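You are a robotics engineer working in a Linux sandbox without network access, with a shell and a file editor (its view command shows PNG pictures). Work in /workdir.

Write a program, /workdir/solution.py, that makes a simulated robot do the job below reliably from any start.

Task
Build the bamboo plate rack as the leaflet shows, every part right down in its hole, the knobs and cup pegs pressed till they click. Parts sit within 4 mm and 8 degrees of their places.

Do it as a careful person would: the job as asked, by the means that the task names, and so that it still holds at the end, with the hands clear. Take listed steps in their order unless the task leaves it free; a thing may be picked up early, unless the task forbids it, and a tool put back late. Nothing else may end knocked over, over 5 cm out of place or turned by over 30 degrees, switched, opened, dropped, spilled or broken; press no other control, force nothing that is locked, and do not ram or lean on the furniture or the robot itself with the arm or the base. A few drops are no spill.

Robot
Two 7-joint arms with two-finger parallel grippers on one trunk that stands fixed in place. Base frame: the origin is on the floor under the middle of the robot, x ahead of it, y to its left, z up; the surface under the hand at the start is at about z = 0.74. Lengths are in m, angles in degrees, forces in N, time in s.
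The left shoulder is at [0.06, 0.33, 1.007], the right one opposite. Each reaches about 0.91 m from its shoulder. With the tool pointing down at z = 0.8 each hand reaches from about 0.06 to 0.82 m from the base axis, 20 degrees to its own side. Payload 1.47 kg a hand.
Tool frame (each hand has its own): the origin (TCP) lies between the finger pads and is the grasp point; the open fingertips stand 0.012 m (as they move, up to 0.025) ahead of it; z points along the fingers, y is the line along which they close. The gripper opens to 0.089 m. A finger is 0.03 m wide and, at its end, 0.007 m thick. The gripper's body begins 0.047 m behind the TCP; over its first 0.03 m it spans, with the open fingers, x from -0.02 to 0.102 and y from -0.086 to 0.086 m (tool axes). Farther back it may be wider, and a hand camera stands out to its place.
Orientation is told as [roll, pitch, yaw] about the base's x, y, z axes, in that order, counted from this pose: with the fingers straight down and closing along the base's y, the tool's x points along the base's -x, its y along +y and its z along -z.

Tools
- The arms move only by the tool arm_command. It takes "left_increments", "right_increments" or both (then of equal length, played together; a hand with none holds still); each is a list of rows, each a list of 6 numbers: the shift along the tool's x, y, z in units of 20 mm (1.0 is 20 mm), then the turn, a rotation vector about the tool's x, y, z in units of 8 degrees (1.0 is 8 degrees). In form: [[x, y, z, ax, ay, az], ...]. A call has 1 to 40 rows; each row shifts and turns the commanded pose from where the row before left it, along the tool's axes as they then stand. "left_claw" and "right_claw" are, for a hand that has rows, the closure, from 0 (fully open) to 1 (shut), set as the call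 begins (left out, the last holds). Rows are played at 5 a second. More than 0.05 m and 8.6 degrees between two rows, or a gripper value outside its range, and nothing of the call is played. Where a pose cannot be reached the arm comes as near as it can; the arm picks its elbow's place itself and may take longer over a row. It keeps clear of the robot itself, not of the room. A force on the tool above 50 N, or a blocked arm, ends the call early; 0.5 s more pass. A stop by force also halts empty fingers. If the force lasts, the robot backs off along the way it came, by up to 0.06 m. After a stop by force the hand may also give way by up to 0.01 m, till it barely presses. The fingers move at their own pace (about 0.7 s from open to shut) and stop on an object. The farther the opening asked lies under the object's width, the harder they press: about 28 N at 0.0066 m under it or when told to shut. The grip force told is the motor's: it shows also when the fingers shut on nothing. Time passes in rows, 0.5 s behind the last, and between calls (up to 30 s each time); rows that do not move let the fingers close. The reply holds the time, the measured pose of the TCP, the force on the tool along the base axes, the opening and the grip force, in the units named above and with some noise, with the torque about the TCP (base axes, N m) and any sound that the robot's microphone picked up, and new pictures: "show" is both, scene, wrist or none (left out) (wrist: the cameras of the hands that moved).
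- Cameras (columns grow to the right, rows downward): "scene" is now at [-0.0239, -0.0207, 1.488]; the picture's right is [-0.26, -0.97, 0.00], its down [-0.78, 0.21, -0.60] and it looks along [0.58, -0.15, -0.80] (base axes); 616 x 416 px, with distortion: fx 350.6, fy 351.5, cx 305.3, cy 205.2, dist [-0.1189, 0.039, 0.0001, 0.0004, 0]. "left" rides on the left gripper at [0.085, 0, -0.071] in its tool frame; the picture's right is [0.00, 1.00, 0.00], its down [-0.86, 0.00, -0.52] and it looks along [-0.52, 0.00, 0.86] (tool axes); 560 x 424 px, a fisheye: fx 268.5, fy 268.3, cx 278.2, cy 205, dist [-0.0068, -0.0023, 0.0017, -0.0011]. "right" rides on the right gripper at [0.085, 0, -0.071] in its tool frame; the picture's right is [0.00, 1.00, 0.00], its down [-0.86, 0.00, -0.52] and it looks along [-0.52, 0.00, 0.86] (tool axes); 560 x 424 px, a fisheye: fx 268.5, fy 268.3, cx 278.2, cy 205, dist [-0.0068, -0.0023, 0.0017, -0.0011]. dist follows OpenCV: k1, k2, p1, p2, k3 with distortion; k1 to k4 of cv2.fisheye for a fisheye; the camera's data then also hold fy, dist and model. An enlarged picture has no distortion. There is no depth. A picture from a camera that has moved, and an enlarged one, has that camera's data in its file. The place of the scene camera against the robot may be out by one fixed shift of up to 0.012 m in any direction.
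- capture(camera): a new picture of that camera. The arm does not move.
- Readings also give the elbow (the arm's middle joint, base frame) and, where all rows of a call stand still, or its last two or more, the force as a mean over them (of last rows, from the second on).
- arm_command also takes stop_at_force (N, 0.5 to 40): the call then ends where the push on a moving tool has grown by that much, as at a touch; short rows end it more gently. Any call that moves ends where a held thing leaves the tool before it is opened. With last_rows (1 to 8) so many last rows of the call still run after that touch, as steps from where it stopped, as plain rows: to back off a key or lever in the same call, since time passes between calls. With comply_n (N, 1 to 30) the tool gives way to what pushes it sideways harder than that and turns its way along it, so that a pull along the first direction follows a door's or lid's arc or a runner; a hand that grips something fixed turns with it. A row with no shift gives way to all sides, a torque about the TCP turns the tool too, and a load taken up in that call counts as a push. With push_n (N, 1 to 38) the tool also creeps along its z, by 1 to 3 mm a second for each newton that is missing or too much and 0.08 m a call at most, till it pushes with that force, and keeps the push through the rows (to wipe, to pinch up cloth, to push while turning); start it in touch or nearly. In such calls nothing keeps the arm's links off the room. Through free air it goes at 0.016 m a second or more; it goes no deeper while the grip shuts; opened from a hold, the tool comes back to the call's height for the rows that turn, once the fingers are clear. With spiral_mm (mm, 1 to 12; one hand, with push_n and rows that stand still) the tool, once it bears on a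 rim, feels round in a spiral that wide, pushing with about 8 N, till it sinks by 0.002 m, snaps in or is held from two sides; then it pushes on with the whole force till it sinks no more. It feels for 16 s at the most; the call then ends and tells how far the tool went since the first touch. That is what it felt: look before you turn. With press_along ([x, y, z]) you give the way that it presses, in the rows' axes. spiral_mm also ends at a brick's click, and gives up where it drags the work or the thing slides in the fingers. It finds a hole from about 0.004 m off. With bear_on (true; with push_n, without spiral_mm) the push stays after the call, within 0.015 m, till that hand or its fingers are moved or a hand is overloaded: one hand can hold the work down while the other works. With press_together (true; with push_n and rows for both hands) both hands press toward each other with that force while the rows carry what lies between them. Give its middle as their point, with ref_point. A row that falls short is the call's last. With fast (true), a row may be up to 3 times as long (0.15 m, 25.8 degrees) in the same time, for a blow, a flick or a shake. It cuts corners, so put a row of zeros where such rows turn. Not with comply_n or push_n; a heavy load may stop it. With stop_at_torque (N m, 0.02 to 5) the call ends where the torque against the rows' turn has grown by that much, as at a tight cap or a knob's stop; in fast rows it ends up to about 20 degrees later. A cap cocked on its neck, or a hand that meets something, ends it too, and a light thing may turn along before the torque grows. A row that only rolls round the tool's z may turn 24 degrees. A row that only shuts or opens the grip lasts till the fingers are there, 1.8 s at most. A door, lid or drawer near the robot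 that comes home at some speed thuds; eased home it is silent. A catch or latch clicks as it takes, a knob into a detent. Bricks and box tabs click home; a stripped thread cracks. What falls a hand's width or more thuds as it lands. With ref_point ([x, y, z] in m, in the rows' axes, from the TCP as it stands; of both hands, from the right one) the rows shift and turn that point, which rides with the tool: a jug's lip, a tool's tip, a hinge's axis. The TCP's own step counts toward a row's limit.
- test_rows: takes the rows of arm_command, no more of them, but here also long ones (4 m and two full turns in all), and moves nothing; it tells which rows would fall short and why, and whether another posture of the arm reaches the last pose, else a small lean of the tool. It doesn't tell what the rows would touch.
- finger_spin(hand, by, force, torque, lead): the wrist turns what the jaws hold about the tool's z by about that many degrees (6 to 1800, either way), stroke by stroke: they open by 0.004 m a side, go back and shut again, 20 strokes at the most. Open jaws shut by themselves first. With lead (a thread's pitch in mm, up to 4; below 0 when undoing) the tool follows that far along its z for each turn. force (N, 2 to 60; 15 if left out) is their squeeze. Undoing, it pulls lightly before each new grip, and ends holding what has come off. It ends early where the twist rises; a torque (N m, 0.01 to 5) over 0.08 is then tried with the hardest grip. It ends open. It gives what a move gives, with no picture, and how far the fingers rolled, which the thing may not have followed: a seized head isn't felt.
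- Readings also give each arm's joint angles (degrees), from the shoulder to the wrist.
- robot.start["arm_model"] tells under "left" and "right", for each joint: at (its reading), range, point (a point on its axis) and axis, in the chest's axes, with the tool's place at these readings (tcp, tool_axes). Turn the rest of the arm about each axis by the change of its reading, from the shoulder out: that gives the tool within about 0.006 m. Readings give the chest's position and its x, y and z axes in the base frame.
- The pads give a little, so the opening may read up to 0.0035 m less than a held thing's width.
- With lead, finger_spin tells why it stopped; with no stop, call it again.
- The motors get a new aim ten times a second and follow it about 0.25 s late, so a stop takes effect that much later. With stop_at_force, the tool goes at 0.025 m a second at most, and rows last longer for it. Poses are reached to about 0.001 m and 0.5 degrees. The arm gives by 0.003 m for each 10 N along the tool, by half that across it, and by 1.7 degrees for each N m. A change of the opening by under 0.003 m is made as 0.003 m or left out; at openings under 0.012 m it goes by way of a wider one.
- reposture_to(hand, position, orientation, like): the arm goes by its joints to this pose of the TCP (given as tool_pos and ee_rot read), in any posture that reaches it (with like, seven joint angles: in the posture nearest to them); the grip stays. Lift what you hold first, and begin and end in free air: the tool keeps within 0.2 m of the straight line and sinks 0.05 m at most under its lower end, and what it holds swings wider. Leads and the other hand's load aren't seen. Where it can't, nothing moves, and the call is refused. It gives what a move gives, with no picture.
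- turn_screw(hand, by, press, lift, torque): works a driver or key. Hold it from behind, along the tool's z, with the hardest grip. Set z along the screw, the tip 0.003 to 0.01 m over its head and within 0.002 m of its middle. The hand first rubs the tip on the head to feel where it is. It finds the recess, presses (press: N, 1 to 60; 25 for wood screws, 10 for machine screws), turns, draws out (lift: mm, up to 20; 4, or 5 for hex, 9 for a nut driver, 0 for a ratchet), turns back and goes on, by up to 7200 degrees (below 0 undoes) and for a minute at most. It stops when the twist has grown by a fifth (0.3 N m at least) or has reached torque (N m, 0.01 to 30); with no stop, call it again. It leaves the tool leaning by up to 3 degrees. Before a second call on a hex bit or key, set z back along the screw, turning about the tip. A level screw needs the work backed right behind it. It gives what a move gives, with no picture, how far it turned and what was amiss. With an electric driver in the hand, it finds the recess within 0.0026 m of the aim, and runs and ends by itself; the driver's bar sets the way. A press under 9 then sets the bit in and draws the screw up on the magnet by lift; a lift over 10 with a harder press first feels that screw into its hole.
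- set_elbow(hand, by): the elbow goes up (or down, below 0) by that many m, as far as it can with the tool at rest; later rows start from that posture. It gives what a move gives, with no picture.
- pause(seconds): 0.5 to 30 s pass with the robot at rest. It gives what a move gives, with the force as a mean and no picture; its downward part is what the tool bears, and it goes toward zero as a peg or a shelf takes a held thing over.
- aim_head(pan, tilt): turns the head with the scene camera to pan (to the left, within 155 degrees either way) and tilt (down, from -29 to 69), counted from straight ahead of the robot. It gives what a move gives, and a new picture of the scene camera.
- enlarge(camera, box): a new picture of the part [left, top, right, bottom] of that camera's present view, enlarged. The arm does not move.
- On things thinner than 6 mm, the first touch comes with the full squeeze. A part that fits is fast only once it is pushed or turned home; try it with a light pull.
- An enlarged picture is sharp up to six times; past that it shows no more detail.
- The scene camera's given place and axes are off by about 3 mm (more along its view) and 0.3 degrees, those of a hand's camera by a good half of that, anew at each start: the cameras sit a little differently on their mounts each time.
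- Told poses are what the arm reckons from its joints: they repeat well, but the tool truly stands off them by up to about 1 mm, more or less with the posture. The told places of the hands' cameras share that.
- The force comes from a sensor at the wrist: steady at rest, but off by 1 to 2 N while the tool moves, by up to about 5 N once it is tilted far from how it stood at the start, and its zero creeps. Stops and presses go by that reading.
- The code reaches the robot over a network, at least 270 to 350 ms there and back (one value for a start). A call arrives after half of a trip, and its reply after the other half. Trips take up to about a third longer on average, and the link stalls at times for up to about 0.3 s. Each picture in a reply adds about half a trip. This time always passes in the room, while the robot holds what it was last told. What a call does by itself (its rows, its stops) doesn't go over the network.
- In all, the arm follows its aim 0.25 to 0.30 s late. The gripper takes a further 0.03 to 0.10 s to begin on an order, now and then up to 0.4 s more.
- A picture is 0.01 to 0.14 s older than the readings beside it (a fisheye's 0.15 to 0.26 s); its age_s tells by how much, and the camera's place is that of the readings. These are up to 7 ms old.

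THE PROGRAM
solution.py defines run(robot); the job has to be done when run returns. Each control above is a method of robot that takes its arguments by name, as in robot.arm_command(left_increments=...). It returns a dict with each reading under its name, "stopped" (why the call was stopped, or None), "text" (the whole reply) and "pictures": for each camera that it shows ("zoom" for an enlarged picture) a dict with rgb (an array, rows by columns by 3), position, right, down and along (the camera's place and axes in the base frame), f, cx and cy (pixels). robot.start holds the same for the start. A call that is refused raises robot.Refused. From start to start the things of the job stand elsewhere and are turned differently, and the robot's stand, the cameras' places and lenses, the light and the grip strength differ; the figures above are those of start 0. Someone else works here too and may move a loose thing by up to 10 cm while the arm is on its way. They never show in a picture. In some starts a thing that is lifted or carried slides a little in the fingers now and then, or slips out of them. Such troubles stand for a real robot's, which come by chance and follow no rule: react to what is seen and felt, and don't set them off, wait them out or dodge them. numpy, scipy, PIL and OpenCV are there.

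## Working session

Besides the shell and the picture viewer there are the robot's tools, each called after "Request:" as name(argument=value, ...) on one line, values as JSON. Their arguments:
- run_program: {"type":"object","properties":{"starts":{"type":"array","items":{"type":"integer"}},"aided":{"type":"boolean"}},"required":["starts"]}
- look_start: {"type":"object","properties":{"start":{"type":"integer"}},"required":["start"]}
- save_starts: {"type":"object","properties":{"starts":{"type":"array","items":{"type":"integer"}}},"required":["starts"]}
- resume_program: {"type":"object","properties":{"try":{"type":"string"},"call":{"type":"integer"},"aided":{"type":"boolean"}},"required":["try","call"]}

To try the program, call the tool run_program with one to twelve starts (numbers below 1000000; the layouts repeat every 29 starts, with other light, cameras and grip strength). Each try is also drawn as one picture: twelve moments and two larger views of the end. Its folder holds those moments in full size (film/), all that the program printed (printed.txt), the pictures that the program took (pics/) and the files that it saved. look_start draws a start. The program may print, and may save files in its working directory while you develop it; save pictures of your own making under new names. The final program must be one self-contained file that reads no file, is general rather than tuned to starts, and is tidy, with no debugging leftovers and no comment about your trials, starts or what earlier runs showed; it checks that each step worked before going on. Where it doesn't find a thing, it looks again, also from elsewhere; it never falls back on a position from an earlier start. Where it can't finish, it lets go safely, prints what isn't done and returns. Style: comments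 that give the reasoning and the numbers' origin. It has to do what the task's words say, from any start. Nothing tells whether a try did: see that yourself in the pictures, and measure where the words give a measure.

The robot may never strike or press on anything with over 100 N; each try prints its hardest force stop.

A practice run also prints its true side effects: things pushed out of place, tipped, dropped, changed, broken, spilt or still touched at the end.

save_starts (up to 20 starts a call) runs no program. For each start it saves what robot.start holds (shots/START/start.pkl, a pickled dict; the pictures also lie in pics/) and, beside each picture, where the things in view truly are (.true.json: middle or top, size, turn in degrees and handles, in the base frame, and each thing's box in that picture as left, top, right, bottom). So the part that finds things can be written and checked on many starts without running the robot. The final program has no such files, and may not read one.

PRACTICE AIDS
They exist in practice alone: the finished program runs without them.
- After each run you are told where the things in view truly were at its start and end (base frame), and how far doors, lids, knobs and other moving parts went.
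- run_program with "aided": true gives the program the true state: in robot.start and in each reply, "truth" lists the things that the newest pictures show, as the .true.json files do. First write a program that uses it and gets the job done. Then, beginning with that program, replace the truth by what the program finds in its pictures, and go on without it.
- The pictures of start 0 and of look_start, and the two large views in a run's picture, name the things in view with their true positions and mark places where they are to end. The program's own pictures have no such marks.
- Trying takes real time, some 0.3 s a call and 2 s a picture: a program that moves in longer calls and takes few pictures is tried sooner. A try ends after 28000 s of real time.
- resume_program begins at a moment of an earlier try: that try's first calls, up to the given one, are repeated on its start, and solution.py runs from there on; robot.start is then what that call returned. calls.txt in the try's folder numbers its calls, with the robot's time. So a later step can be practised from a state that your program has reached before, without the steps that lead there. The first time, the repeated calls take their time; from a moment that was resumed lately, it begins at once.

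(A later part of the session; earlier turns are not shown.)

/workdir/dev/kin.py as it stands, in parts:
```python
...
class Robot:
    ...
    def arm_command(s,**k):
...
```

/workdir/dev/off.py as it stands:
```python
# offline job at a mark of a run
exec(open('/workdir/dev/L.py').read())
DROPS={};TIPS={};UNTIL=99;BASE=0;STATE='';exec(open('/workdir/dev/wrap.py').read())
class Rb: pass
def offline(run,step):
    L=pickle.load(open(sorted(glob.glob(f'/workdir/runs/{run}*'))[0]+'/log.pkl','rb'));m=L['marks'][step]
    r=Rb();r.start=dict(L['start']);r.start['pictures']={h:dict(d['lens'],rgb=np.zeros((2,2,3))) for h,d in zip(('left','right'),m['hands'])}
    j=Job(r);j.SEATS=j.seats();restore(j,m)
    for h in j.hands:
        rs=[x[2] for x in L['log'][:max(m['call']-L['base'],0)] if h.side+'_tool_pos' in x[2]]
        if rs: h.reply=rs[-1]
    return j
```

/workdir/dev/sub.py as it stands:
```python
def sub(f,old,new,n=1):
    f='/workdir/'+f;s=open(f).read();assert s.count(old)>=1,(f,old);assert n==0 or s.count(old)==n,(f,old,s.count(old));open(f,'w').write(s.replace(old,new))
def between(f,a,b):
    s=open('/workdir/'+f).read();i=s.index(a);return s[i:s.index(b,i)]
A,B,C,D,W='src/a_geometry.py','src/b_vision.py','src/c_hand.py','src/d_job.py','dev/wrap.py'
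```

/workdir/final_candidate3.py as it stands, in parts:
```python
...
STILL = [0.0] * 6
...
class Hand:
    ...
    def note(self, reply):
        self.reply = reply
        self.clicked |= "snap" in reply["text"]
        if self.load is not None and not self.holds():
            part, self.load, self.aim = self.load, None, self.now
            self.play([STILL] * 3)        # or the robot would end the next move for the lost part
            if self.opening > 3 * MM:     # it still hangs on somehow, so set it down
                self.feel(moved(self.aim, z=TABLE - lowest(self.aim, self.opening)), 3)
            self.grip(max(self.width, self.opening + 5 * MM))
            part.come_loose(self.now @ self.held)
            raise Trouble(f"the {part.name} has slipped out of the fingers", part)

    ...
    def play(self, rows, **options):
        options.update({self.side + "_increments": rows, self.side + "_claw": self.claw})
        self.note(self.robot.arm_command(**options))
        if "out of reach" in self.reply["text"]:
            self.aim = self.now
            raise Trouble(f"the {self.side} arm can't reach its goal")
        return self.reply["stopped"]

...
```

Request:
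run_program(starts=[114,115,116,117,118,119,120,121,122,123,124,125])

```text
start 114: the program ran to its end; ended at 903 s after 450 calls; force stops 0; side effects: none; picture: runs/058_start114/film.png
truly, at the start (base frame, m): plate rack frame middle [0.62, 0.02, 0.758], turned -86.0 degrees; plate hoop middle [0.517, 0.321, 0.791], turned 0.0 degrees; plate hoop middle [0.557, 0.321, 0.791], turned 0.0 degrees; plate hoop middle [0.597, 0.321, 0.791], turned 0.0 degrees; plate hoop middle [0.637, 0.322, 0.791], turned 0.0 degrees; plate hoop middle [0.677, 0.322, 0.791], turned 0.0 degrees; plate hoop middle [0.717, 0.322, 0.791], turned 0.0 degrees; plate hoop middle [0.757, 0.322, 0.791], turned 0.0 degrees; cup rail middle [0.435, 0.084, 0.748], turned -90.0 degrees; rack post middle [0.685, -0.253, 0.813], turned -91.0 degrees; rack post middle [0.684, -0.313, 0.813], turned -91.0 degrees; spoon pot middle [0.532, -0.431, 0.782], turned 67.0 degrees; post knob middle [0.443, -0.13, 0.751], turned 180.0 degrees; post knob middle [0.466, -0.235, 0.751], turned 12.0 degrees; cup peg middle [0.625, -0.252, 0.787], turned -91.0 degrees; cup peg middle [0.624, -0.312, 0.787], turned -91.0 degrees
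truly, at the end (base frame, m): plate rack frame middle [0.62, 0.02, 0.758], turned -86.0 degrees; plate hoop middle [0.595, -0.051, 0.807], turned -86.0 degrees; plate hoop middle [0.593, -0.016, 0.807], turned -86.0 degrees; plate hoop middle [0.591, 0.018, 0.807], turned -86.0 degrees; plate hoop middle [0.588, 0.056, 0.807], turned 94.0 degrees; plate hoop middle [0.586, 0.092, 0.807], turned -86.0 degrees; plate hoop middle [0.584, 0.126, 0.807], turned -86.0 degrees; plate hoop middle [0.581, 0.164, 0.807], turned -86.0 degrees; cup rail middle [0.692, 0.024, 0.876], turned -86.0 degrees; rack post middle [0.702, -0.125, 0.825], turned -84.0 degrees; rack post middle [0.682, 0.174, 0.825], turned -113.0 degrees; spoon pot middle [0.599, -0.11, 0.802], turned 176.0 degrees; post knob middle [0.682, 0.174, 0.895], turned -131.0 degrees; post knob middle [0.702, -0.125, 0.895], turned 76.0 degrees; cup peg middle [0.694, -0.007, 0.911], turned -98.0 degrees; cup peg middle [0.698, -0.069, 0.911], turned -98.0 degrees
The rack is built.

start 115: the program ran to its end; ended at 853 s after 431 calls; force stops 0; side effects: none; picture: runs/058_start115/film.png
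truly, at the start (base frame, m): plate rack frame middle [0.6, -0.086, 0.758], turned -87.0 degrees; plate hoop middle [0.444, 0.241, 0.791], turned -13.0 degrees; plate hoop middle [0.483, 0.232, 0.791], turned -13.0 degrees; plate hoop middle [0.522, 0.224, 0.791], turned -13.0 degrees; plate hoop middle [0.561, 0.215, 0.791], turned -13.0 degrees; plate hoop middle [0.6, 0.206, 0.791], turned -13.0 degrees; plate hoop middle [0.639, 0.197, 0.791], turned -13.0 degrees; plate hoop middle [0.678, 0.189, 0.791], turned -13.0 degrees; cup rail middle [0.4, -0.112, 0.748], turned -86.0 degrees; rack post middle [0.65, -0.305, 0.813], turned -90.0 degrees; rack post middle [0.65, -0.365, 0.813], turned -90.0 degrees; spoon pot middle [0.532, -0.484, 0.782], turned 85.0 degrees; post knob middle [0.472, -0.21, 0.751], turned 20.0 degrees; post knob middle [0.439, -0.359, 0.751], turned -173.0 degrees; cup peg middle [0.59, -0.305, 0.787], turned -90.0 degrees; cup peg middle [0.59, -0.365, 0.787], turned -90.0 degrees
truly, at the end (base frame, m): plate rack frame middle [0.6, -0.086, 0.758], turned -87.0 degrees; plate hoop middle [0.573, -0.157, 0.807], turned -87.0 degrees; plate hoop middle [0.572, -0.121, 0.807], turned -87.0 degrees; plate hoop middle [0.57, -0.085, 0.807], turned -87.0 degrees; plate hoop middle [0.569, -0.049, 0.807], turned -88.0 degrees; plate hoop middle [0.567, -0.015, 0.807], turned -87.0 degrees; plate hoop middle [0.565, 0.023, 0.807], turned -87.0 degrees; plate hoop middle [0.563, 0.059, 0.807], turned -87.0 degrees; cup rail middle [0.672, -0.082, 0.876], turned -87.0 degrees; rack post middle [0.678, -0.232, 0.825], turned -85.0 degrees; rack post middle [0.665, 0.067, 0.825], turned -70.0 degrees; spoon pot middle [0.576, -0.215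, 0.802], turned -168.0 degrees; post knob middle [0.665, 0.067, 0.895], turned 81.0 degrees; post knob middle [0.678, -0.232, 0.895], turned -155.0 degrees; cup peg middle [0.673, -0.113, 0.911], turned -101.0 degrees; cup peg middle [0.676, -0.175, 0.911], turned 19.0 degrees
The rack is built.

start 116: the program ran to its end; ended at 891 s after 446 calls; force stops 0; side effects: none; picture: runs/058_start116/film.png
truly, at the start (base frame, m): plate rack frame middle [0.498, -0.094, 0.758], turned -89.0 degrees; plate hoop middle [0.406, 0.193, 0.791], turned -9.0 degrees; plate hoop middle [0.446, 0.187, 0.791], turned -9.0 degrees; plate hoop middle [0.485, 0.181, 0.791], turned -9.0 degrees; plate hoop middle [0.525, 0.175, 0.791], turned -9.0 degrees; plate hoop middle [0.564, 0.169, 0.791], turned -9.0 degrees; plate hoop middle [0.604, 0.163, 0.791], turned -9.0 degrees; plate hoop middle [0.643, 0.157, 0.791], turned -9.0 degrees; cup rail middle [0.356, -0.116, 0.748], turned -82.0 degrees; rack post middle [0.6, -0.355, 0.813], turned -90.0 degrees; rack post middle [0.6, -0.415, 0.813], turned -90.0 degrees; spoon pot middle [0.54, -0.565, 0.782], turned 54.0 degrees; post knob middle [0.416, -0.416, 0.751], turned -123.0 degrees; post knob middle [0.365, -0.354, 0.751], turned -4.0 degrees; cup peg middle [0.54, -0.355, 0.787], turned -90.0 degrees; cup peg middle [0.54, -0.415, 0.787], turned -90.0 degrees
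truly, at the end (base frame, m): plate rack frame middle [0.498, -0.094, 0.758], turned -89.0 degrees; plate hoop middle [0.468, -0.164, 0.807], turned -90.0 degrees; plate hoop middle [0.468, -0.128, 0.807], turned -89.0 degrees; plate hoop middle [0.468, -0.092, 0.807], turned -89.0 degrees; plate hoop middle [0.468, -0.056, 0.807], turned -89.0 degrees; plate hoop middle [0.467, -0.02, 0.807], turned -89.0 degrees; plate hoop middle [0.466, 0.016, 0.807], turned -89.0 degrees; plate hoop middle [0.466, 0.052, 0.807], turned -89.0 degrees; cup rail middle [0.57, -0.093, 0.876], turned -89.0 degrees; rack post middle [0.568, 0.057, 0.825], turned -45.0 degrees; rack post middle [0.571, -0.243, 0.825], turned 1.0 degrees; spoon pot middle [0.47, -0.222, 0.802], turned 114.0 degrees; post knob middle [0.571, -0.243, 0.895], turned -91.0 degrees; post knob middle [0.568, 0.057, 0.895], turned 27.0 degrees; cup peg middle [0.571, -0.186, 0.911], turned 17.0 degrees; cup peg middle [0.57, -0.124, 0.911], turned 31.0 degrees
The rack is built.

start 117: the program ran to its end; ended at 958 s after 462 calls; force stops 0; side effects: none; picture: runs/058_start117/film.png
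truly, at the start (base frame, m): plate rack frame middle [0.474, -0.018, 0.758], turned -87.0 degrees; plate hoop middle [0.405, 0.231, 0.791], turned 12.0 degrees; plate hoop middle [0.445, 0.239, 0.791], turned 12.0 degrees; plate hoop middle [0.484, 0.247, 0.791], turned 12.0 degrees; plate hoop middle [0.523, 0.256, 0.791], turned 12.0 degrees; plate hoop middle [0.562, 0.264, 0.791], turned 12.0 degrees; plate hoop middle [0.601, 0.272, 0.791], turned 12.0 degrees; plate hoop middle [0.64, 0.28, 0.791], turned 12.0 degrees; cup rail middle [0.286, 0.009, 0.748], turned -89.0 degrees; rack post middle [0.559, -0.246, 0.813], turned -84.0 degrees; rack post middle [0.565, -0.306, 0.813], turned -84.0 degrees; spoon pot middle [0.358, -0.419, 0.782], turned 60.0 degrees; post knob middle [0.305, -0.219, 0.751], turned 109.0 degrees; post knob middle [0.3, -0.315, 0.751], turned -170.0 degrees; cup peg middle [0.499, -0.253, 0.787], turned -84.0 degrees; cup peg middle [0.505, -0.312, 0.787], turned -84.0 degrees
truly, at the end (base frame, m): plate rack frame middle [0.474, -0.018, 0.758], turned -87.0 degrees; plate hoop middle [0.448, -0.089, 0.807], turned 93.0 degrees; plate hoop middle [0.445, -0.053, 0.807], turned -87.0 degrees; plate hoop middle [0.443, -0.017, 0.807], turned -87.0 degrees; plate hoop middle [0.441, 0.019, 0.807], turned -87.0 degrees; plate hoop middle [0.44, 0.055, 0.807], turned -87.0 degrees; plate hoop middle [0.438, 0.09, 0.807], turned -87.0 degrees; plate hoop middle [0.437, 0.127, 0.807], turned -87.0 degrees; cup rail middle [0.546, -0.015, 0.876], turned -87.0 degrees; rack post middle [0.538, 0.135, 0.825], turned 31.0 degrees; rack post middle [0.553, -0.165, 0.825], turned -135.0 degrees; spoon pot middle [0.45, -0.147, 0.802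], turned -117.0 degrees; post knob middle [0.538, 0.135, 0.895], turned -112.0 degrees; post knob middle [0.553, -0.165, 0.895], turned 42.0 degrees; cup peg middle [0.551, -0.108, 0.911], turned -89.0 degrees; cup peg middle [0.547, -0.046, 0.911], turned 32.0 degrees
The rack is built.

start 118: the program ran to its end; ended at 863 s after 431 calls; force stops 0; side effects: none; picture: runs/058_start118/film.png
truly, at the start (base frame, m): plate rack frame middle [0.546, -0.121, 0.758], turned -90.0 degrees; plate hoop middle [0.352, 0.189, 0.791], turned -5.0 degrees; plate hoop middle [0.392, 0.186, 0.791], turned -5.0 degrees; plate hoop middle [0.432, 0.182, 0.791], turned -5.0 degrees; plate hoop middle [0.472, 0.179, 0.791], turned -5.0 degrees; plate hoop middle [0.512, 0.175, 0.791], turned -5.0 degrees; plate hoop middle [0.552, 0.172, 0.791], turned -5.0 degrees; plate hoop middle [0.592, 0.168, 0.791], turned -5.0 degrees; cup rail middle [0.378, -0.116, 0.748], turned 73.0 degrees; rack post middle [0.604, -0.375, 0.813], turned -96.0 degrees; rack post middle [0.598, -0.435, 0.813], turned -96.0 degrees; spoon pot middle [0.462, -0.523, 0.782], turned -54.0 degrees; post knob middle [0.33, -0.33, 0.751], turned 85.0 degrees; post knob middle [0.399, -0.435, 0.751], turned 102.0 degrees; cup peg middle [0.544, -0.369, 0.787], turned -96.0 degrees; cup peg middle [0.538, -0.429, 0.787], turned -96.0 degrees
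truly, at the end (base frame, m): plate rack frame middle [0.546, -0.121, 0.758], turned -90.0 degrees; plate hoop middle [0.516, -0.191, 0.807], turned -90.0 degrees; plate hoop middle [0.516, -0.155, 0.807], turned -90.0 degrees; plate hoop middle [0.516, -0.119, 0.807], turned -90.0 degrees; plate hoop middle [0.516, -0.083, 0.807], turned -90.0 degrees; plate hoop middle [0.515, -0.047, 0.807], turned -90.0 degrees; plate hoop middle [0.514, 0.025, 0.807], turned -90.0 degrees; plate hoop middle [0.515, -0.011, 0.807], turned 90.0 degrees; cup rail middle [0.618, -0.121, 0.876], turned 90.0 degrees; rack post middle [0.616, 0.029, 0.825], turned -47.0 degrees; rack post middle [0.619, -0.271, 0.825], turned -153.0 degrees; spoon pot middle [0.517, -0.25, 0.802], turned 66.0 degrees; post knob middle [0.619, -0.271, 0.895], turned -48.0 degrees; post knob middle [0.616, 0.029, 0.895], turned 87.0 degrees; cup peg middle [0.619, -0.214, 0.911], turned 14.0 degrees; cup peg middle [0.618, -0.09, 0.911], turned 29.0 degrees
The rack is built.

start 119: the program ran to its end; ended at 937 s after 454 calls; force stops 0; side effects: none; picture: runs/058_start119/film.png
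truly, at the start (base frame, m): plate rack frame middle [0.55, -0.032, 0.758], turned -94.0 degrees; plate hoop middle [0.547, 0.294, 0.791], turned -8.0 degrees; plate hoop middle [0.586, 0.289, 0.791], turned -8.0 degrees; plate hoop middle [0.626, 0.283, 0.791], turned -8.0 degrees; plate hoop middle [0.666, 0.278, 0.791], turned -8.0 degrees; plate hoop middle [0.705, 0.272, 0.791], turned -8.0 degrees; plate hoop middle [0.745, 0.267, 0.791], turned -8.0 degrees; plate hoop middle [0.784, 0.261, 0.791], turned -8.0 degrees; cup rail middle [0.401, 0.01, 0.748], turned -94.0 degrees; rack post middle [0.65, -0.307, 0.813], turned -98.0 degrees; rack post middle [0.642, -0.367, 0.813], turned -98.0 degrees; spoon pot middle [0.438, -0.375, 0.782], turned -98.0 degrees; post knob middle [0.435, -0.243, 0.751], turned -22.0 degrees; post knob middle [0.408, -0.311, 0.751], turned -146.0 degrees; cup peg middle [0.591, -0.299, 0.787], turned -98.0 degrees; cup peg middle [0.583, -0.359, 0.787], turned -98.0 degrees
truly, at the end (base frame, m): plate rack frame middle [0.55, -0.032, 0.758], turned -94.0 degrees; plate hoop middle [0.515, -0.1, 0.807], turned -94.0 degrees; plate hoop middle [0.518, -0.064, 0.807], turned -94.0 degrees; plate hoop middle [0.521, -0.028, 0.807], turned -94.0 degrees; plate hoop middle [0.523, 0.008, 0.807], turned -94.0 degrees; plate hoop middle [0.525, 0.044, 0.807], turned -94.0 degrees; plate hoop middle [0.527, 0.08, 0.807], turned -94.0 degrees; plate hoop middle [0.53, 0.116, 0.807], turned -94.0 degrees; cup rail middle [0.622, -0.038, 0.876], turned -94.0 degrees; rack post middle [0.611, -0.187, 0.825], turned -151.0 degrees; rack post middle [0.632, 0.112, 0.825], turned -122.0 degrees; spoon pot middle [0.512, -0.158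, 0.802], turned -12.0 degrees; post knob middle [0.632, 0.112, 0.895], turned -11.0 degrees; post knob middle [0.611, -0.187, 0.895], turned -121.0 degrees; cup peg middle [0.619, -0.069, 0.911], turned -92.0 degrees; cup peg middle [0.615, -0.131, 0.911], turned -92.0 degrees
The rack is built.

start 120: the program ran to its end; ended at 1030 s after 493 calls; force stops 0; side effects: none; picture: runs/058_start120/film.png
truly, at the start (base frame, m): plate rack frame middle [0.526, -0.104, 0.758], turned -83.0 degrees; plate hoop middle [0.383, 0.195, 0.791], turned -6.0 degrees; plate hoop middle [0.423, 0.191, 0.791], turned -6.0 degrees; plate hoop middle [0.463, 0.186, 0.791], turned -6.0 degrees; plate hoop middle [0.503, 0.182, 0.791], turned -6.0 degrees; plate hoop middle [0.542, 0.178, 0.791], turned -6.0 degrees; plate hoop middle [0.582, 0.174, 0.791], turned -6.0 degrees; plate hoop middle [0.622, 0.17, 0.791], turned -6.0 degrees; cup rail middle [0.365, -0.13, 0.748], turned -90.0 degrees; rack post middle [0.624, -0.397, 0.813], turned -104.0 degrees; rack post middle [0.609, -0.455, 0.813], turned -104.0 degrees; spoon pot middle [0.361, -0.393, 0.782], turned 90.0 degrees; post knob middle [0.428, -0.322, 0.751], turned 179.0 degrees; post knob middle [0.422, -0.482, 0.751], turned 68.0 degrees; cup peg middle [0.566, -0.382, 0.787], turned -104.0 degrees; cup peg middle [0.551, -0.44, 0.787], turned -104.0 degrees
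truly, at the end (base frame, m): plate rack frame middle [0.526, -0.104, 0.758], turned -83.0 degrees; plate hoop middle [0.504, -0.177, 0.807], turned -83.0 degrees; plate hoop middle [0.5, -0.141, 0.807], turned -83.0 degrees; plate hoop middle [0.496, -0.106, 0.807], turned -83.0 degrees; plate hoop middle [0.492, -0.072, 0.807], turned -83.0 degrees; plate hoop middle [0.487, -0.034, 0.807], turned -83.0 degrees; plate hoop middle [0.479, 0.037, 0.807], turned 97.0 degrees; plate hoop middle [0.483, 0.002, 0.807], turned 97.0 degrees; cup rail middle [0.597, -0.097, 0.876], turned -83.0 degrees; rack post middle [0.615, -0.245, 0.825], turned -84.0 degrees; rack post middle [0.579, 0.053, 0.825], turned -68.0 degrees; spoon pot middle [0.511, -0.235, 0.802], turned -84.0 degrees; post knob middle [0.615, -0.245, 0.895], turned 65.0 degrees; post knob middle [0.579, 0.053, 0.895], turned 169.0 degrees; cup peg middle [0.601, -0.127, 0.911], turned -99.0 degrees; cup peg middle [0.608, -0.189, 0.911], turned -100.0 degrees
Trying again: the cup rail has slipped out of the fingers.
Trying again: the hoop has slipped out of the fingers.
The rack is built.

start 121: the program ran to its end; ended at 845 s after 435 calls; force stops 0; side effects: none; picture: runs/058_start121/film.png
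truly, at the start (base frame, m): plate rack frame middle [0.543, -0.031, 0.758], turned -85.0 degrees; plate hoop middle [0.46, 0.298, 0.791], turned -5.0 degrees; plate hoop middle [0.499, 0.295, 0.791], turned -5.0 degrees; plate hoop middle [0.539, 0.292, 0.791], turned -5.0 degrees; plate hoop middle [0.579, 0.288, 0.791], turned -5.0 degrees; plate hoop middle [0.619, 0.285, 0.791], turned -5.0 degrees; plate hoop middle [0.659, 0.281, 0.791], turned -5.0 degrees; plate hoop middle [0.699, 0.278, 0.791], turned -5.0 degrees; cup rail middle [0.387, -0.011, 0.748], turned -92.0 degrees; rack post middle [0.6, -0.255, 0.813], turned -90.0 degrees; rack post middle [0.6, -0.315, 0.813], turned -90.0 degrees; spoon pot middle [0.43, -0.424, 0.782], turned 35.0 degrees; post knob middle [0.378, -0.238, 0.751], turned 43.0 degrees; post knob middle [0.329, -0.294, 0.751], turned -38.0 degrees; cup peg middle [0.54, -0.255, 0.787], turned -90.0 degrees; cup peg middle [0.54, -0.315, 0.787], turned -90.0 degrees
truly, at the end (base frame, m): plate rack frame middle [0.543, -0.031, 0.758], turned -85.0 degrees; plate hoop middle [0.52, -0.103, 0.807], turned -85.0 degrees; plate hoop middle [0.517, -0.067, 0.807], turned -85.0 degrees; plate hoop middle [0.513, -0.031, 0.807], turned -85.0 degrees; plate hoop middle [0.51, 0.004, 0.807], turned -85.0 degrees; plate hoop middle [0.507, 0.04, 0.807], turned -85.0 degrees; plate hoop middle [0.503, 0.076, 0.807], turned -85.0 degrees; plate hoop middle [0.5, 0.112, 0.807], turned -85.0 degrees; cup rail middle [0.615, -0.025, 0.876], turned -85.0 degrees; rack post middle [0.629, -0.174, 0.825], turned -82.0 degrees; rack post middle [0.601, 0.125, 0.825], turned -68.0 degrees; spoon pot middle [0.526, -0.161, 0.802],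 turned 85.0 degrees; post knob middle [0.601, 0.125, 0.895], turned 109.0 degrees; post knob middle [0.629, -0.174, 0.895], turned -152.0 degrees; cup peg middle [0.618, -0.055, 0.911], turned -83.0 degrees; cup peg middle [0.624, -0.117, 0.911], turned -98.0 degrees
The rack is built.

start 122: the program ran to its end; ended at 866 s after 430 calls; force stops 0; side effects: none; picture: runs/058_start122/film.png
truly, at the start (base frame, m): plate rack frame middle [0.541, -0.033, 0.758], turned -96.0 degrees; plate hoop middle [0.447, 0.271, 0.791], turned 0.0 degrees; plate hoop middle [0.487, 0.271, 0.791], turned 0.0 degrees; plate hoop middle [0.527, 0.271, 0.791], turned 0.0 degrees; plate hoop middle [0.567, 0.271, 0.791], turned 0.0 degrees; plate hoop middle [0.607, 0.271, 0.791], turned 0.0 degrees; plate hoop middle [0.647, 0.272, 0.791], turned 0.0 degrees; plate hoop middle [0.687, 0.272, 0.791], turned 0.0 degrees; cup rail middle [0.344, -0.035, 0.748], turned -91.0 degrees; rack post middle [0.605, -0.259, 0.813], turned -86.0 degrees; rack post middle [0.61, -0.319, 0.813], turned -86.0 degrees; spoon pot middle [0.537, -0.427, 0.782], turned -68.0 degrees; post knob middle [0.404, -0.199, 0.751], turned 178.0 degrees; post knob middle [0.375, -0.348, 0.751], turned -8.0 degrees; cup peg middle [0.545, -0.263, 0.787], turned -86.0 degrees; cup peg middle [0.55, -0.323, 0.787], turned -86.0 degrees
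truly, at the end (base frame, m): plate rack frame middle [0.541, -0.033, 0.758], turned -96.0 degrees; plate hoop middle [0.504, -0.099, 0.807], turned 84.0 degrees; plate hoop middle [0.507, -0.064, 0.807], turned -96.0 degrees; plate hoop middle [0.511, -0.028, 0.807], turned -96.0 degrees; plate hoop middle [0.515, 0.008, 0.807], turned -96.0 degrees; plate hoop middle [0.519, 0.043, 0.807], turned 84.0 degrees; plate hoop middle [0.522, 0.077, 0.807], turned -96.0 degrees; plate hoop middle [0.526, 0.113, 0.807], turned -96.0 degrees; cup rail middle [0.612, -0.042, 0.876], turned -96.0 degrees; rack post middle [0.596, -0.191, 0.825], turned -79.0 degrees; rack post middle [0.628, 0.108, 0.825], turned -124.0 degrees; spoon pot middle [0.496, -0.158, 0.802], turned -29.0 degrees; post knob middle [0.596, -0.191, 0.895], turned -84.0 degrees; post knob middle [0.628, 0.108, 0.895], turned 108.0 degrees; cup peg middle [0.616, -0.011, 0.911], turned -79.0 degrees; cup peg middle [0.602, -0.135, 0.911], turned 26.0 degrees
The rack is built.

start 123: the program ran to its end; ended at 934 s after 462 calls; force stops 0; side effects: none; picture: runs/058_start123/film.png
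truly, at the start (base frame, m): plate rack frame middle [0.594, 0.024, 0.758], turned -93.0 degrees; plate hoop middle [0.389, 0.328, 0.791], turned -2.0 degrees; plate hoop middle [0.429, 0.327, 0.791], turned -2.0 degrees; plate hoop middle [0.469, 0.326, 0.791], turned -2.0 degrees; plate hoop middle [0.509, 0.325, 0.791], turned -2.0 degrees; plate hoop middle [0.549, 0.324, 0.791], turned -2.0 degrees; plate hoop middle [0.589, 0.323, 0.791], turned -2.0 degrees; plate hoop middle [0.629, 0.322, 0.791], turned -2.0 degrees; cup rail middle [0.44, 0.041, 0.748], turned -94.0 degrees; rack post middle [0.662, -0.231, 0.813], turned -99.0 degrees; rack post middle [0.652, -0.29, 0.813], turned -99.0 degrees; spoon pot middle [0.439, -0.423, 0.782], turned 95.0 degrees; post knob middle [0.435, -0.194, 0.751], turned 77.0 degrees; post knob middle [0.425, -0.355, 0.751], turned -36.0 degrees; cup peg middle [0.603, -0.221, 0.787], turned -99.0 degrees; cup peg middle [0.593, -0.28, 0.787], turned -99.0 degrees
truly, at the end (base frame, m): plate rack frame middle [0.594, 0.024, 0.758], turned -93.0 degrees; plate hoop middle [0.56, -0.044, 0.807], turned 87.0 degrees; plate hoop middle [0.562, -0.008, 0.807], turned -93.0 degrees; plate hoop middle [0.564, 0.025, 0.807], turned -93.0 degrees; plate hoop middle [0.566, 0.064, 0.807], turned 87.0 degrees; plate hoop middle [0.568, 0.099, 0.807], turned 87.0 degrees; plate hoop middle [0.572, 0.171, 0.807], turned 87.0 degrees; plate hoop middle [0.57, 0.135, 0.807], turned 87.0 degrees; cup rail middle [0.666, 0.019, 0.876], turned -93.0 degrees; rack post middle [0.657, -0.13, 0.825], turned -94.0 degrees; rack post middle [0.674, 0.169, 0.825], turned -77.0 degrees; spoon pot middle [0.558, -0.102, 0.802], turned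 140.0 degrees; post knob middle [0.674, 0.169, 0.895], turned -152.0 degrees; post knob middle [0.657, -0.13, 0.895], turned -131.0 degrees; cup peg middle [0.664, -0.012, 0.911], turned -93.0 degrees; cup peg middle [0.661, -0.074, 0.911], turned -93.0 degrees
Trying again: the pot has slipped out of the fingers.
Trying again: the right hand fell short of its goal (None).
The rack is built.

start 124: the program ran to its end; ended at 891 s after 437 calls; force stops 0; side effects: none; picture: runs/058_start124/film.png
truly, at the start (base frame, m): plate rack frame middle [0.502, -0.004, 0.758], turned -86.0 degrees; plate hoop middle [0.478, 0.251, 0.791], turned -1.0 degrees; plate hoop middle [0.518, 0.25, 0.791], turned -1.0 degrees; plate hoop middle [0.558, 0.249, 0.791], turned -1.0 degrees; plate hoop middle [0.598, 0.248, 0.791], turned -1.0 degrees; plate hoop middle [0.638, 0.247, 0.791], turned -1.0 degrees; plate hoop middle [0.678, 0.246, 0.791], turned -1.0 degrees; plate hoop middle [0.718, 0.245, 0.791], turned -1.0 degrees; cup rail middle [0.361, -0.043, 0.748], turned -88.0 degrees; rack post middle [0.573, -0.289, 0.813], turned -85.0 degrees; rack post middle [0.578, -0.349, 0.813], turned -85.0 degrees; spoon pot middle [0.49, -0.477, 0.782], turned 9.0 degrees; post knob middle [0.356, -0.291, 0.751], turned 178.0 degrees; post knob middle [0.382, -0.377, 0.751], turned -70.0 degrees; cup peg middle [0.513, -0.295, 0.787], turned -85.0 degrees; cup peg middle [0.518, -0.354, 0.787], turned -85.0 degrees
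truly, at the end (base frame, m): plate rack frame middle [0.502, -0.004, 0.758], turned -86.0 degrees; plate hoop middle [0.477, -0.076, 0.807], turned 94.0 degrees; plate hoop middle [0.474, -0.04, 0.807], turned -86.0 degrees; plate hoop middle [0.472, -0.004, 0.807], turned -86.0 degrees; plate hoop middle [0.47, 0.032, 0.807], turned -86.0 degrees; plate hoop middle [0.467, 0.068, 0.807], turned -86.0 degrees; plate hoop middle [0.465, 0.104, 0.807], turned -86.0 degrees; plate hoop middle [0.463, 0.139, 0.807], turned -86.0 degrees; cup rail middle [0.574, 0.001, 0.876], turned -86.0 degrees; rack post middle [0.564, 0.151, 0.825], turned 34.0 degrees; rack post middle [0.584, -0.149, 0.825], turned -56.0 degrees; spoon pot middle [0.48, -0.133, 0.802], turned 117.0 degrees; post knob middle [0.584, -0.149, 0.895], turned -117.0 degrees; post knob middle [0.564, 0.151, 0.895], turned -140.0 degrees; cup peg middle [0.58, -0.091, 0.911], turned 33.0 degrees; cup peg middle [0.576, -0.03, 0.911], turned 33.0 degrees
The rack is built.

start 125: the program ran to its end; ended at 894 s after 448 calls; force stops 0; side effects: none; picture: runs/058_start125/film.png
truly, at the start (base frame, m): plate rack frame middle [0.449, -0.003, 0.758], turned -86.0 degrees; plate hoop middle [0.34, 0.284, 0.791], turned 5.0 degrees; plate hoop middle [0.38, 0.287, 0.791], turned 5.0 degrees; plate hoop middle [0.419, 0.291, 0.791], turned 5.0 degrees; plate hoop middle [0.459, 0.294, 0.791], turned 5.0 degrees; plate hoop middle [0.499, 0.298, 0.791], turned 5.0 degrees; plate hoop middle [0.539, 0.301, 0.791], turned 5.0 degrees; plate hoop middle [0.579, 0.304, 0.791], turned 5.0 degrees; cup rail middle [0.275, -0.012, 0.748], turned -105.0 degrees; rack post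 middle [0.471, -0.242, 0.813], turned -94.0 degrees; rack post middle [0.467, -0.302, 0.813], turned -94.0 degrees; spoon pot middle [0.346, -0.481, 0.782], turned 153.0 degrees; post knob middle [0.283, -0.237, 0.751], turned -5.0 degrees; post knob middle [0.372, -0.382, 0.751], turned -161.0 degrees; cup peg middle [0.411, -0.238, 0.787], turned -94.0 degrees; cup peg middle [0.407, -0.298, 0.787], turned -94.0 degrees
truly, at the end (base frame, m): plate rack frame middle [0.449, -0.003, 0.758], turned -86.0 degrees; plate hoop middle [0.424, -0.075, 0.807], turned 94.0 degrees; plate hoop middle [0.421, -0.039, 0.807], turned -86.0 degrees; plate hoop middle [0.419, -0.003, 0.807], turned -86.0 degrees; plate hoop middle [0.416, 0.033, 0.807], turned -86.0 degrees; plate hoop middle [0.414, 0.069, 0.807], turned -86.0 degrees; plate hoop middle [0.412, 0.105, 0.807], turned -86.0 degrees; plate hoop middle [0.41, 0.141, 0.807], turned -86.0 degrees; cup rail middle [0.521, 0.0, 0.876], turned -86.0 degrees; rack post middle [0.53, -0.149, 0.825], turned -87.0 degrees; rack post middle [0.511, 0.151, 0.825], turned -56.0 degrees; spoon pot middle [0.428, -0.133, 0.802], turned 157.0 degrees; post knob middle [0.53, -0.149, 0.895], turned -18.0 degrees; post knob middle [0.511, 0.151, 0.895], turned 68.0 degrees; cup peg middle [0.523, -0.031, 0.911], turned -86.0 degrees; cup peg middle [0.519, 0.031, 0.911], turned -130.0 degrees
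Trying again: the cup rail isn't where it was.
The rack is built.
```

```bash
cd /workdir && python3 - <<'E'
import cv2,numpy as np,glob
ims=[]
for s in range(114,126):
    f=sorted(glob.glob(f'runs/058_start{s}/film/11_*'))[0];im=cv2.imread(f)
    im=cv2.resize(im[50:290,130:500],None,fx=1.35,fy=1.35,interpolation=cv2.INTER_CUBIC);cv2.putText(im,str(s),(5,25),0,.8,(0,0,255),2);ims.append(im)
cv2.imwrite('v/a.png',np.vstack([np.hstack(ims[k:k+3]) for k in range(0,12,3)]))
E
tail -48 runs/058_start123/calls.txt | cut -c1-200; ls runs/058_start123 runs/058_start123/pics | tail -22
```

```text
415 831.0 s enlarge
416 832.3 s arm_command
417 834.5 s arm_command
418 836.2 s arm_command
419 837.6 s arm_command
420 838.9 s arm_command
421 840.7 s reposture_to
422 842.1 s arm_command
423 843.9 s arm_command
424 845.2 s arm_command
425 852.0 s reposture_to
426 853.9 s arm_command
427 854.2 s enlarge
428 857.1 s reposture_to
429 858.6 s arm_command
430 858.9 s enlarge
431 861.8 s reposture_to
432 863.3 s arm_command
433 863.6 s enlarge
434 873.2 s reposture_to
435 874.6 s arm_command
436 874.9 s enlarge
437 877.9 s reposture_to
438 879.4 s arm_command
439 879.7 s enlarge
440 882.6 s reposture_to
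441 884.1 s arm_command
442 884.4 s enlarge
443 899.0 s reposture_to
444 900.6 s arm_command
445 901.0 s enlarge
446 902.2 s arm_command
447 904.5 s arm_command
448 906.1 s arm_command
449 908.1 s arm_command
450 909.6 s reposture_to
451 911.1 s arm_command
452 911.4 s enlarge
453 913.0 s arm_command
454 913.3 s enlarge
455 915.9 s arm_command
456 920.0 s arm_command
457 921.7 s arm_command
458 923.9 s arm_command
459 924.2 s enlarge
460 925.9 s arm_command
461 932.6 s reposture_to
462 934.0 s arm_command
468_zoom.json
468_zoom.png
481_zoom.json
481_zoom.png
484_zoom.json
484_zoom.png
487_zoom.json
487_zoom.png
490_zoom.json
490_zoom.png
493_zoom.json
493_zoom.png
496_zoom.json
496_zoom.png
500_zoom.json
500_zoom.png
507_zoom.json
507_zoom.png
509_zoom.json
509_zoom.png
514_zoom.json
514_zoom.png
```

View /workdir/v/a.png

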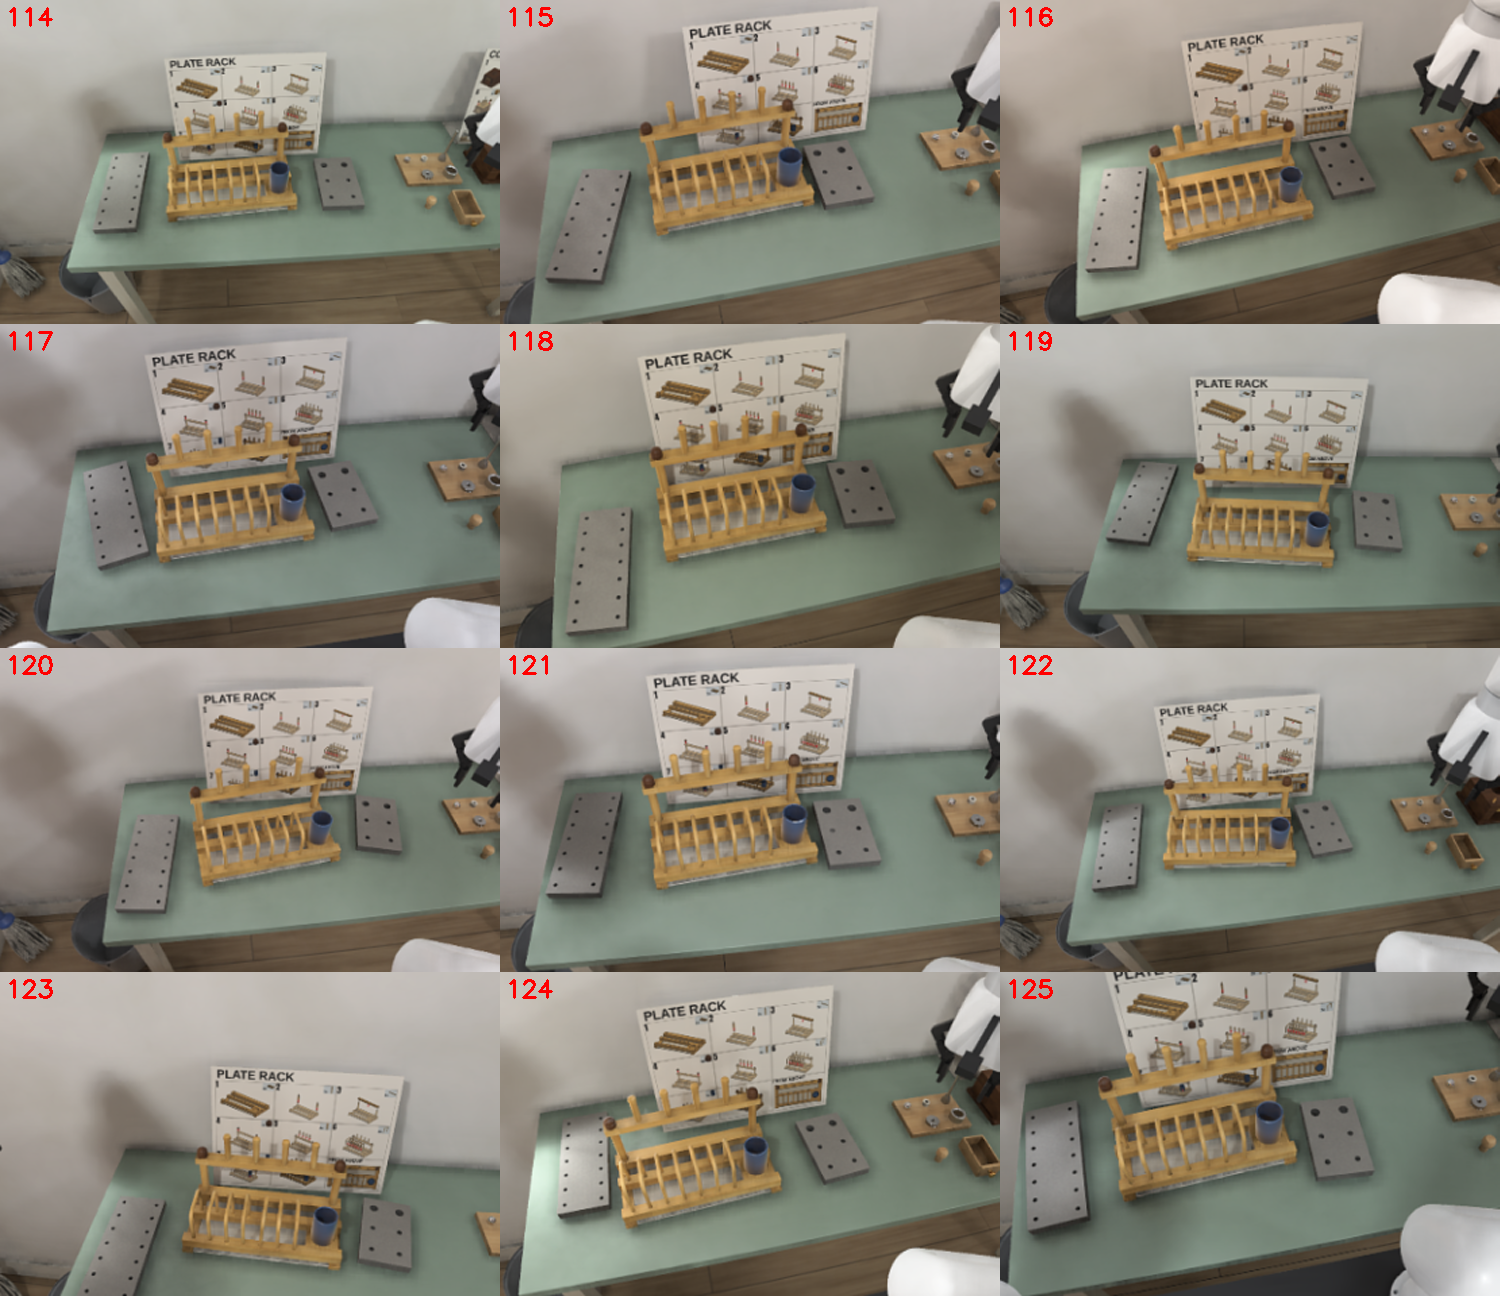

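```bash
cd /workdir && cat > solution.py <<'E'
def run(robot):
    def show(r): print(r["time_s"], r["right_tool_pos"], r["right_ee_rot"], r["right_width"], r.get("stopped"))
    show(robot.start)
    for claw in (1.0, 0.43, 0.43):
        show(robot.arm_command(right_increments=[[0.0] * 6] * 3, right_claw=claw))
    show(robot.arm_command(right_increments=[[0, 0, -1.0, 0, 0, 0]], right_claw=0.43))
E
```

```text
(no output)
```

Request:
resume_program(try="058_start123", call=421)

```text
start 123: the program ran to its end; ended at 847 s after 4 calls; force stops 0; side effects: none; picture: runs/059_start123/film.png
truly, at the start (base frame, m): plate rack frame middle [0.594, 0.024, 0.758], turned -93.0 degrees; plate hoop middle [0.389, 0.328, 0.791], turned -2.0 degrees; plate hoop middle [0.429, 0.327, 0.791], turned -2.0 degrees; plate hoop middle [0.469, 0.326, 0.791], turned -2.0 degrees; plate hoop middle [0.509, 0.325, 0.791], turned -2.0 degrees; plate hoop middle [0.549, 0.324, 0.791], turned -2.0 degrees; plate hoop middle [0.589, 0.323, 0.791], turned -2.0 degrees; plate hoop middle [0.629, 0.322, 0.791], turned -2.0 degrees; cup rail middle [0.44, 0.041, 0.748], turned -94.0 degrees; rack post middle [0.662, -0.231, 0.813], turned -99.0 degrees; rack post middle [0.652, -0.29, 0.813], turned -99.0 degrees; spoon pot middle [0.439, -0.423, 0.782], turned 95.0 degrees; post knob middle [0.435, -0.194, 0.751], turned 77.0 degrees; post knob middle [0.425, -0.355, 0.751], turned -36.0 degrees; cup peg middle [0.603, -0.221, 0.787], turned -99.0 degrees; cup peg middle [0.593, -0.28, 0.787], turned -99.0 degrees
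truly, at the end (base frame, m): plate rack frame middle [0.594, 0.024, 0.758], turned -93.0 degrees; plate hoop middle [0.56, -0.044, 0.807], turned 87.0 degrees; plate hoop middle [0.562, -0.008, 0.807], turned -93.0 degrees; plate hoop middle [0.564, 0.025, 0.807], turned -93.0 degrees; plate hoop middle [0.566, 0.063, 0.807], turned 87.0 degrees; plate hoop middle [0.568, 0.099, 0.807], turned 87.0 degrees; plate hoop middle [0.572, 0.171, 0.807], turned 87.0 degrees; plate hoop middle [0.57, 0.135, 0.807], turned 87.0 degrees; cup rail middle [0.666, 0.019, 0.876], turned -93.0 degrees; rack post middle [0.657, -0.13, 0.825], turned -94.0 degrees; rack post middle [0.674, 0.169, 0.825], turned -77.0 degrees; spoon pot middle [0.534, -0.281, 0.802], turned 113.0 degrees; post knob middle [0.674, 0.169, 0.895], turned -152.0 degrees; post knob middle [0.657, -0.13, 0.895], turned -131.0 degrees; cup peg middle [0.664, -0.012, 0.911], turned -93.0 degrees; cup peg middle [0.661, -0.074, 0.911], turned -93.0 degrees
840.7 [0.5544, -0.1585, 0.8976] [0.5, -9.6, 50.5] 0.0 stopped (right hand): the held thing left the tool; the commanded pose is now the measured one
842.1 [0.5571, -0.1713, 0.8977] [0.3, -9.6, 49.2] 0.0 None
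843.9 [0.5571, -0.1713, 0.8977] [0.3, -9.6, 49.2] 0.0505 None
845.4 [0.5571, -0.1713, 0.8977] [0.3, -9.6, 49.2] 0.0505 None
846.5 [0.5549, -0.174, 0.9169] [0.2, -9.5, 49.2] 0.0505 None
```

```bash
cd /workdir && cp final_candidate3.py solution.py && md5sum solution.py
```

```text
11d76236e1b0a3eb9eef9e5feb67ca4f  solution.py
```

```bash
cd /workdir && python3 - <<'E'
exec(open('/workdir/dev/sub.py').read())
sub(C,'''            part, self.load, self.aim = self.load, None, self.now
            self.play([STILL] * 3)        # or the robot would end the next move for the lost part
''','''            part, self.load = self.load, None
            self.play([STILL] * 3)        # or the robot would end the next move for the lost part
            self.aim = self.now           # a swing that was stopped has come to rest only now
''')
E
python3 build.py final && python3 -m py_compile solution.py && awk 'length>120{print FILENAME": "FNR}' solution.py; diff final_candidate3.py solution.py; cp solution.py final_candidate4.py; md5sum solution.py; grep -n -i -E "open\(|pickle|truth|imwrite|trial|start [0-9]|debug" solution.py
```

```text
936c936
<             part, self.load, self.aim = self.load, None, self.now
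---
>             part, self.load = self.load, None
937a938
>             self.aim = self.now           # a swing that was stopped has come to rest only now
10e23f54ed9ea31b491ddb4db6affe64  solution.py
```

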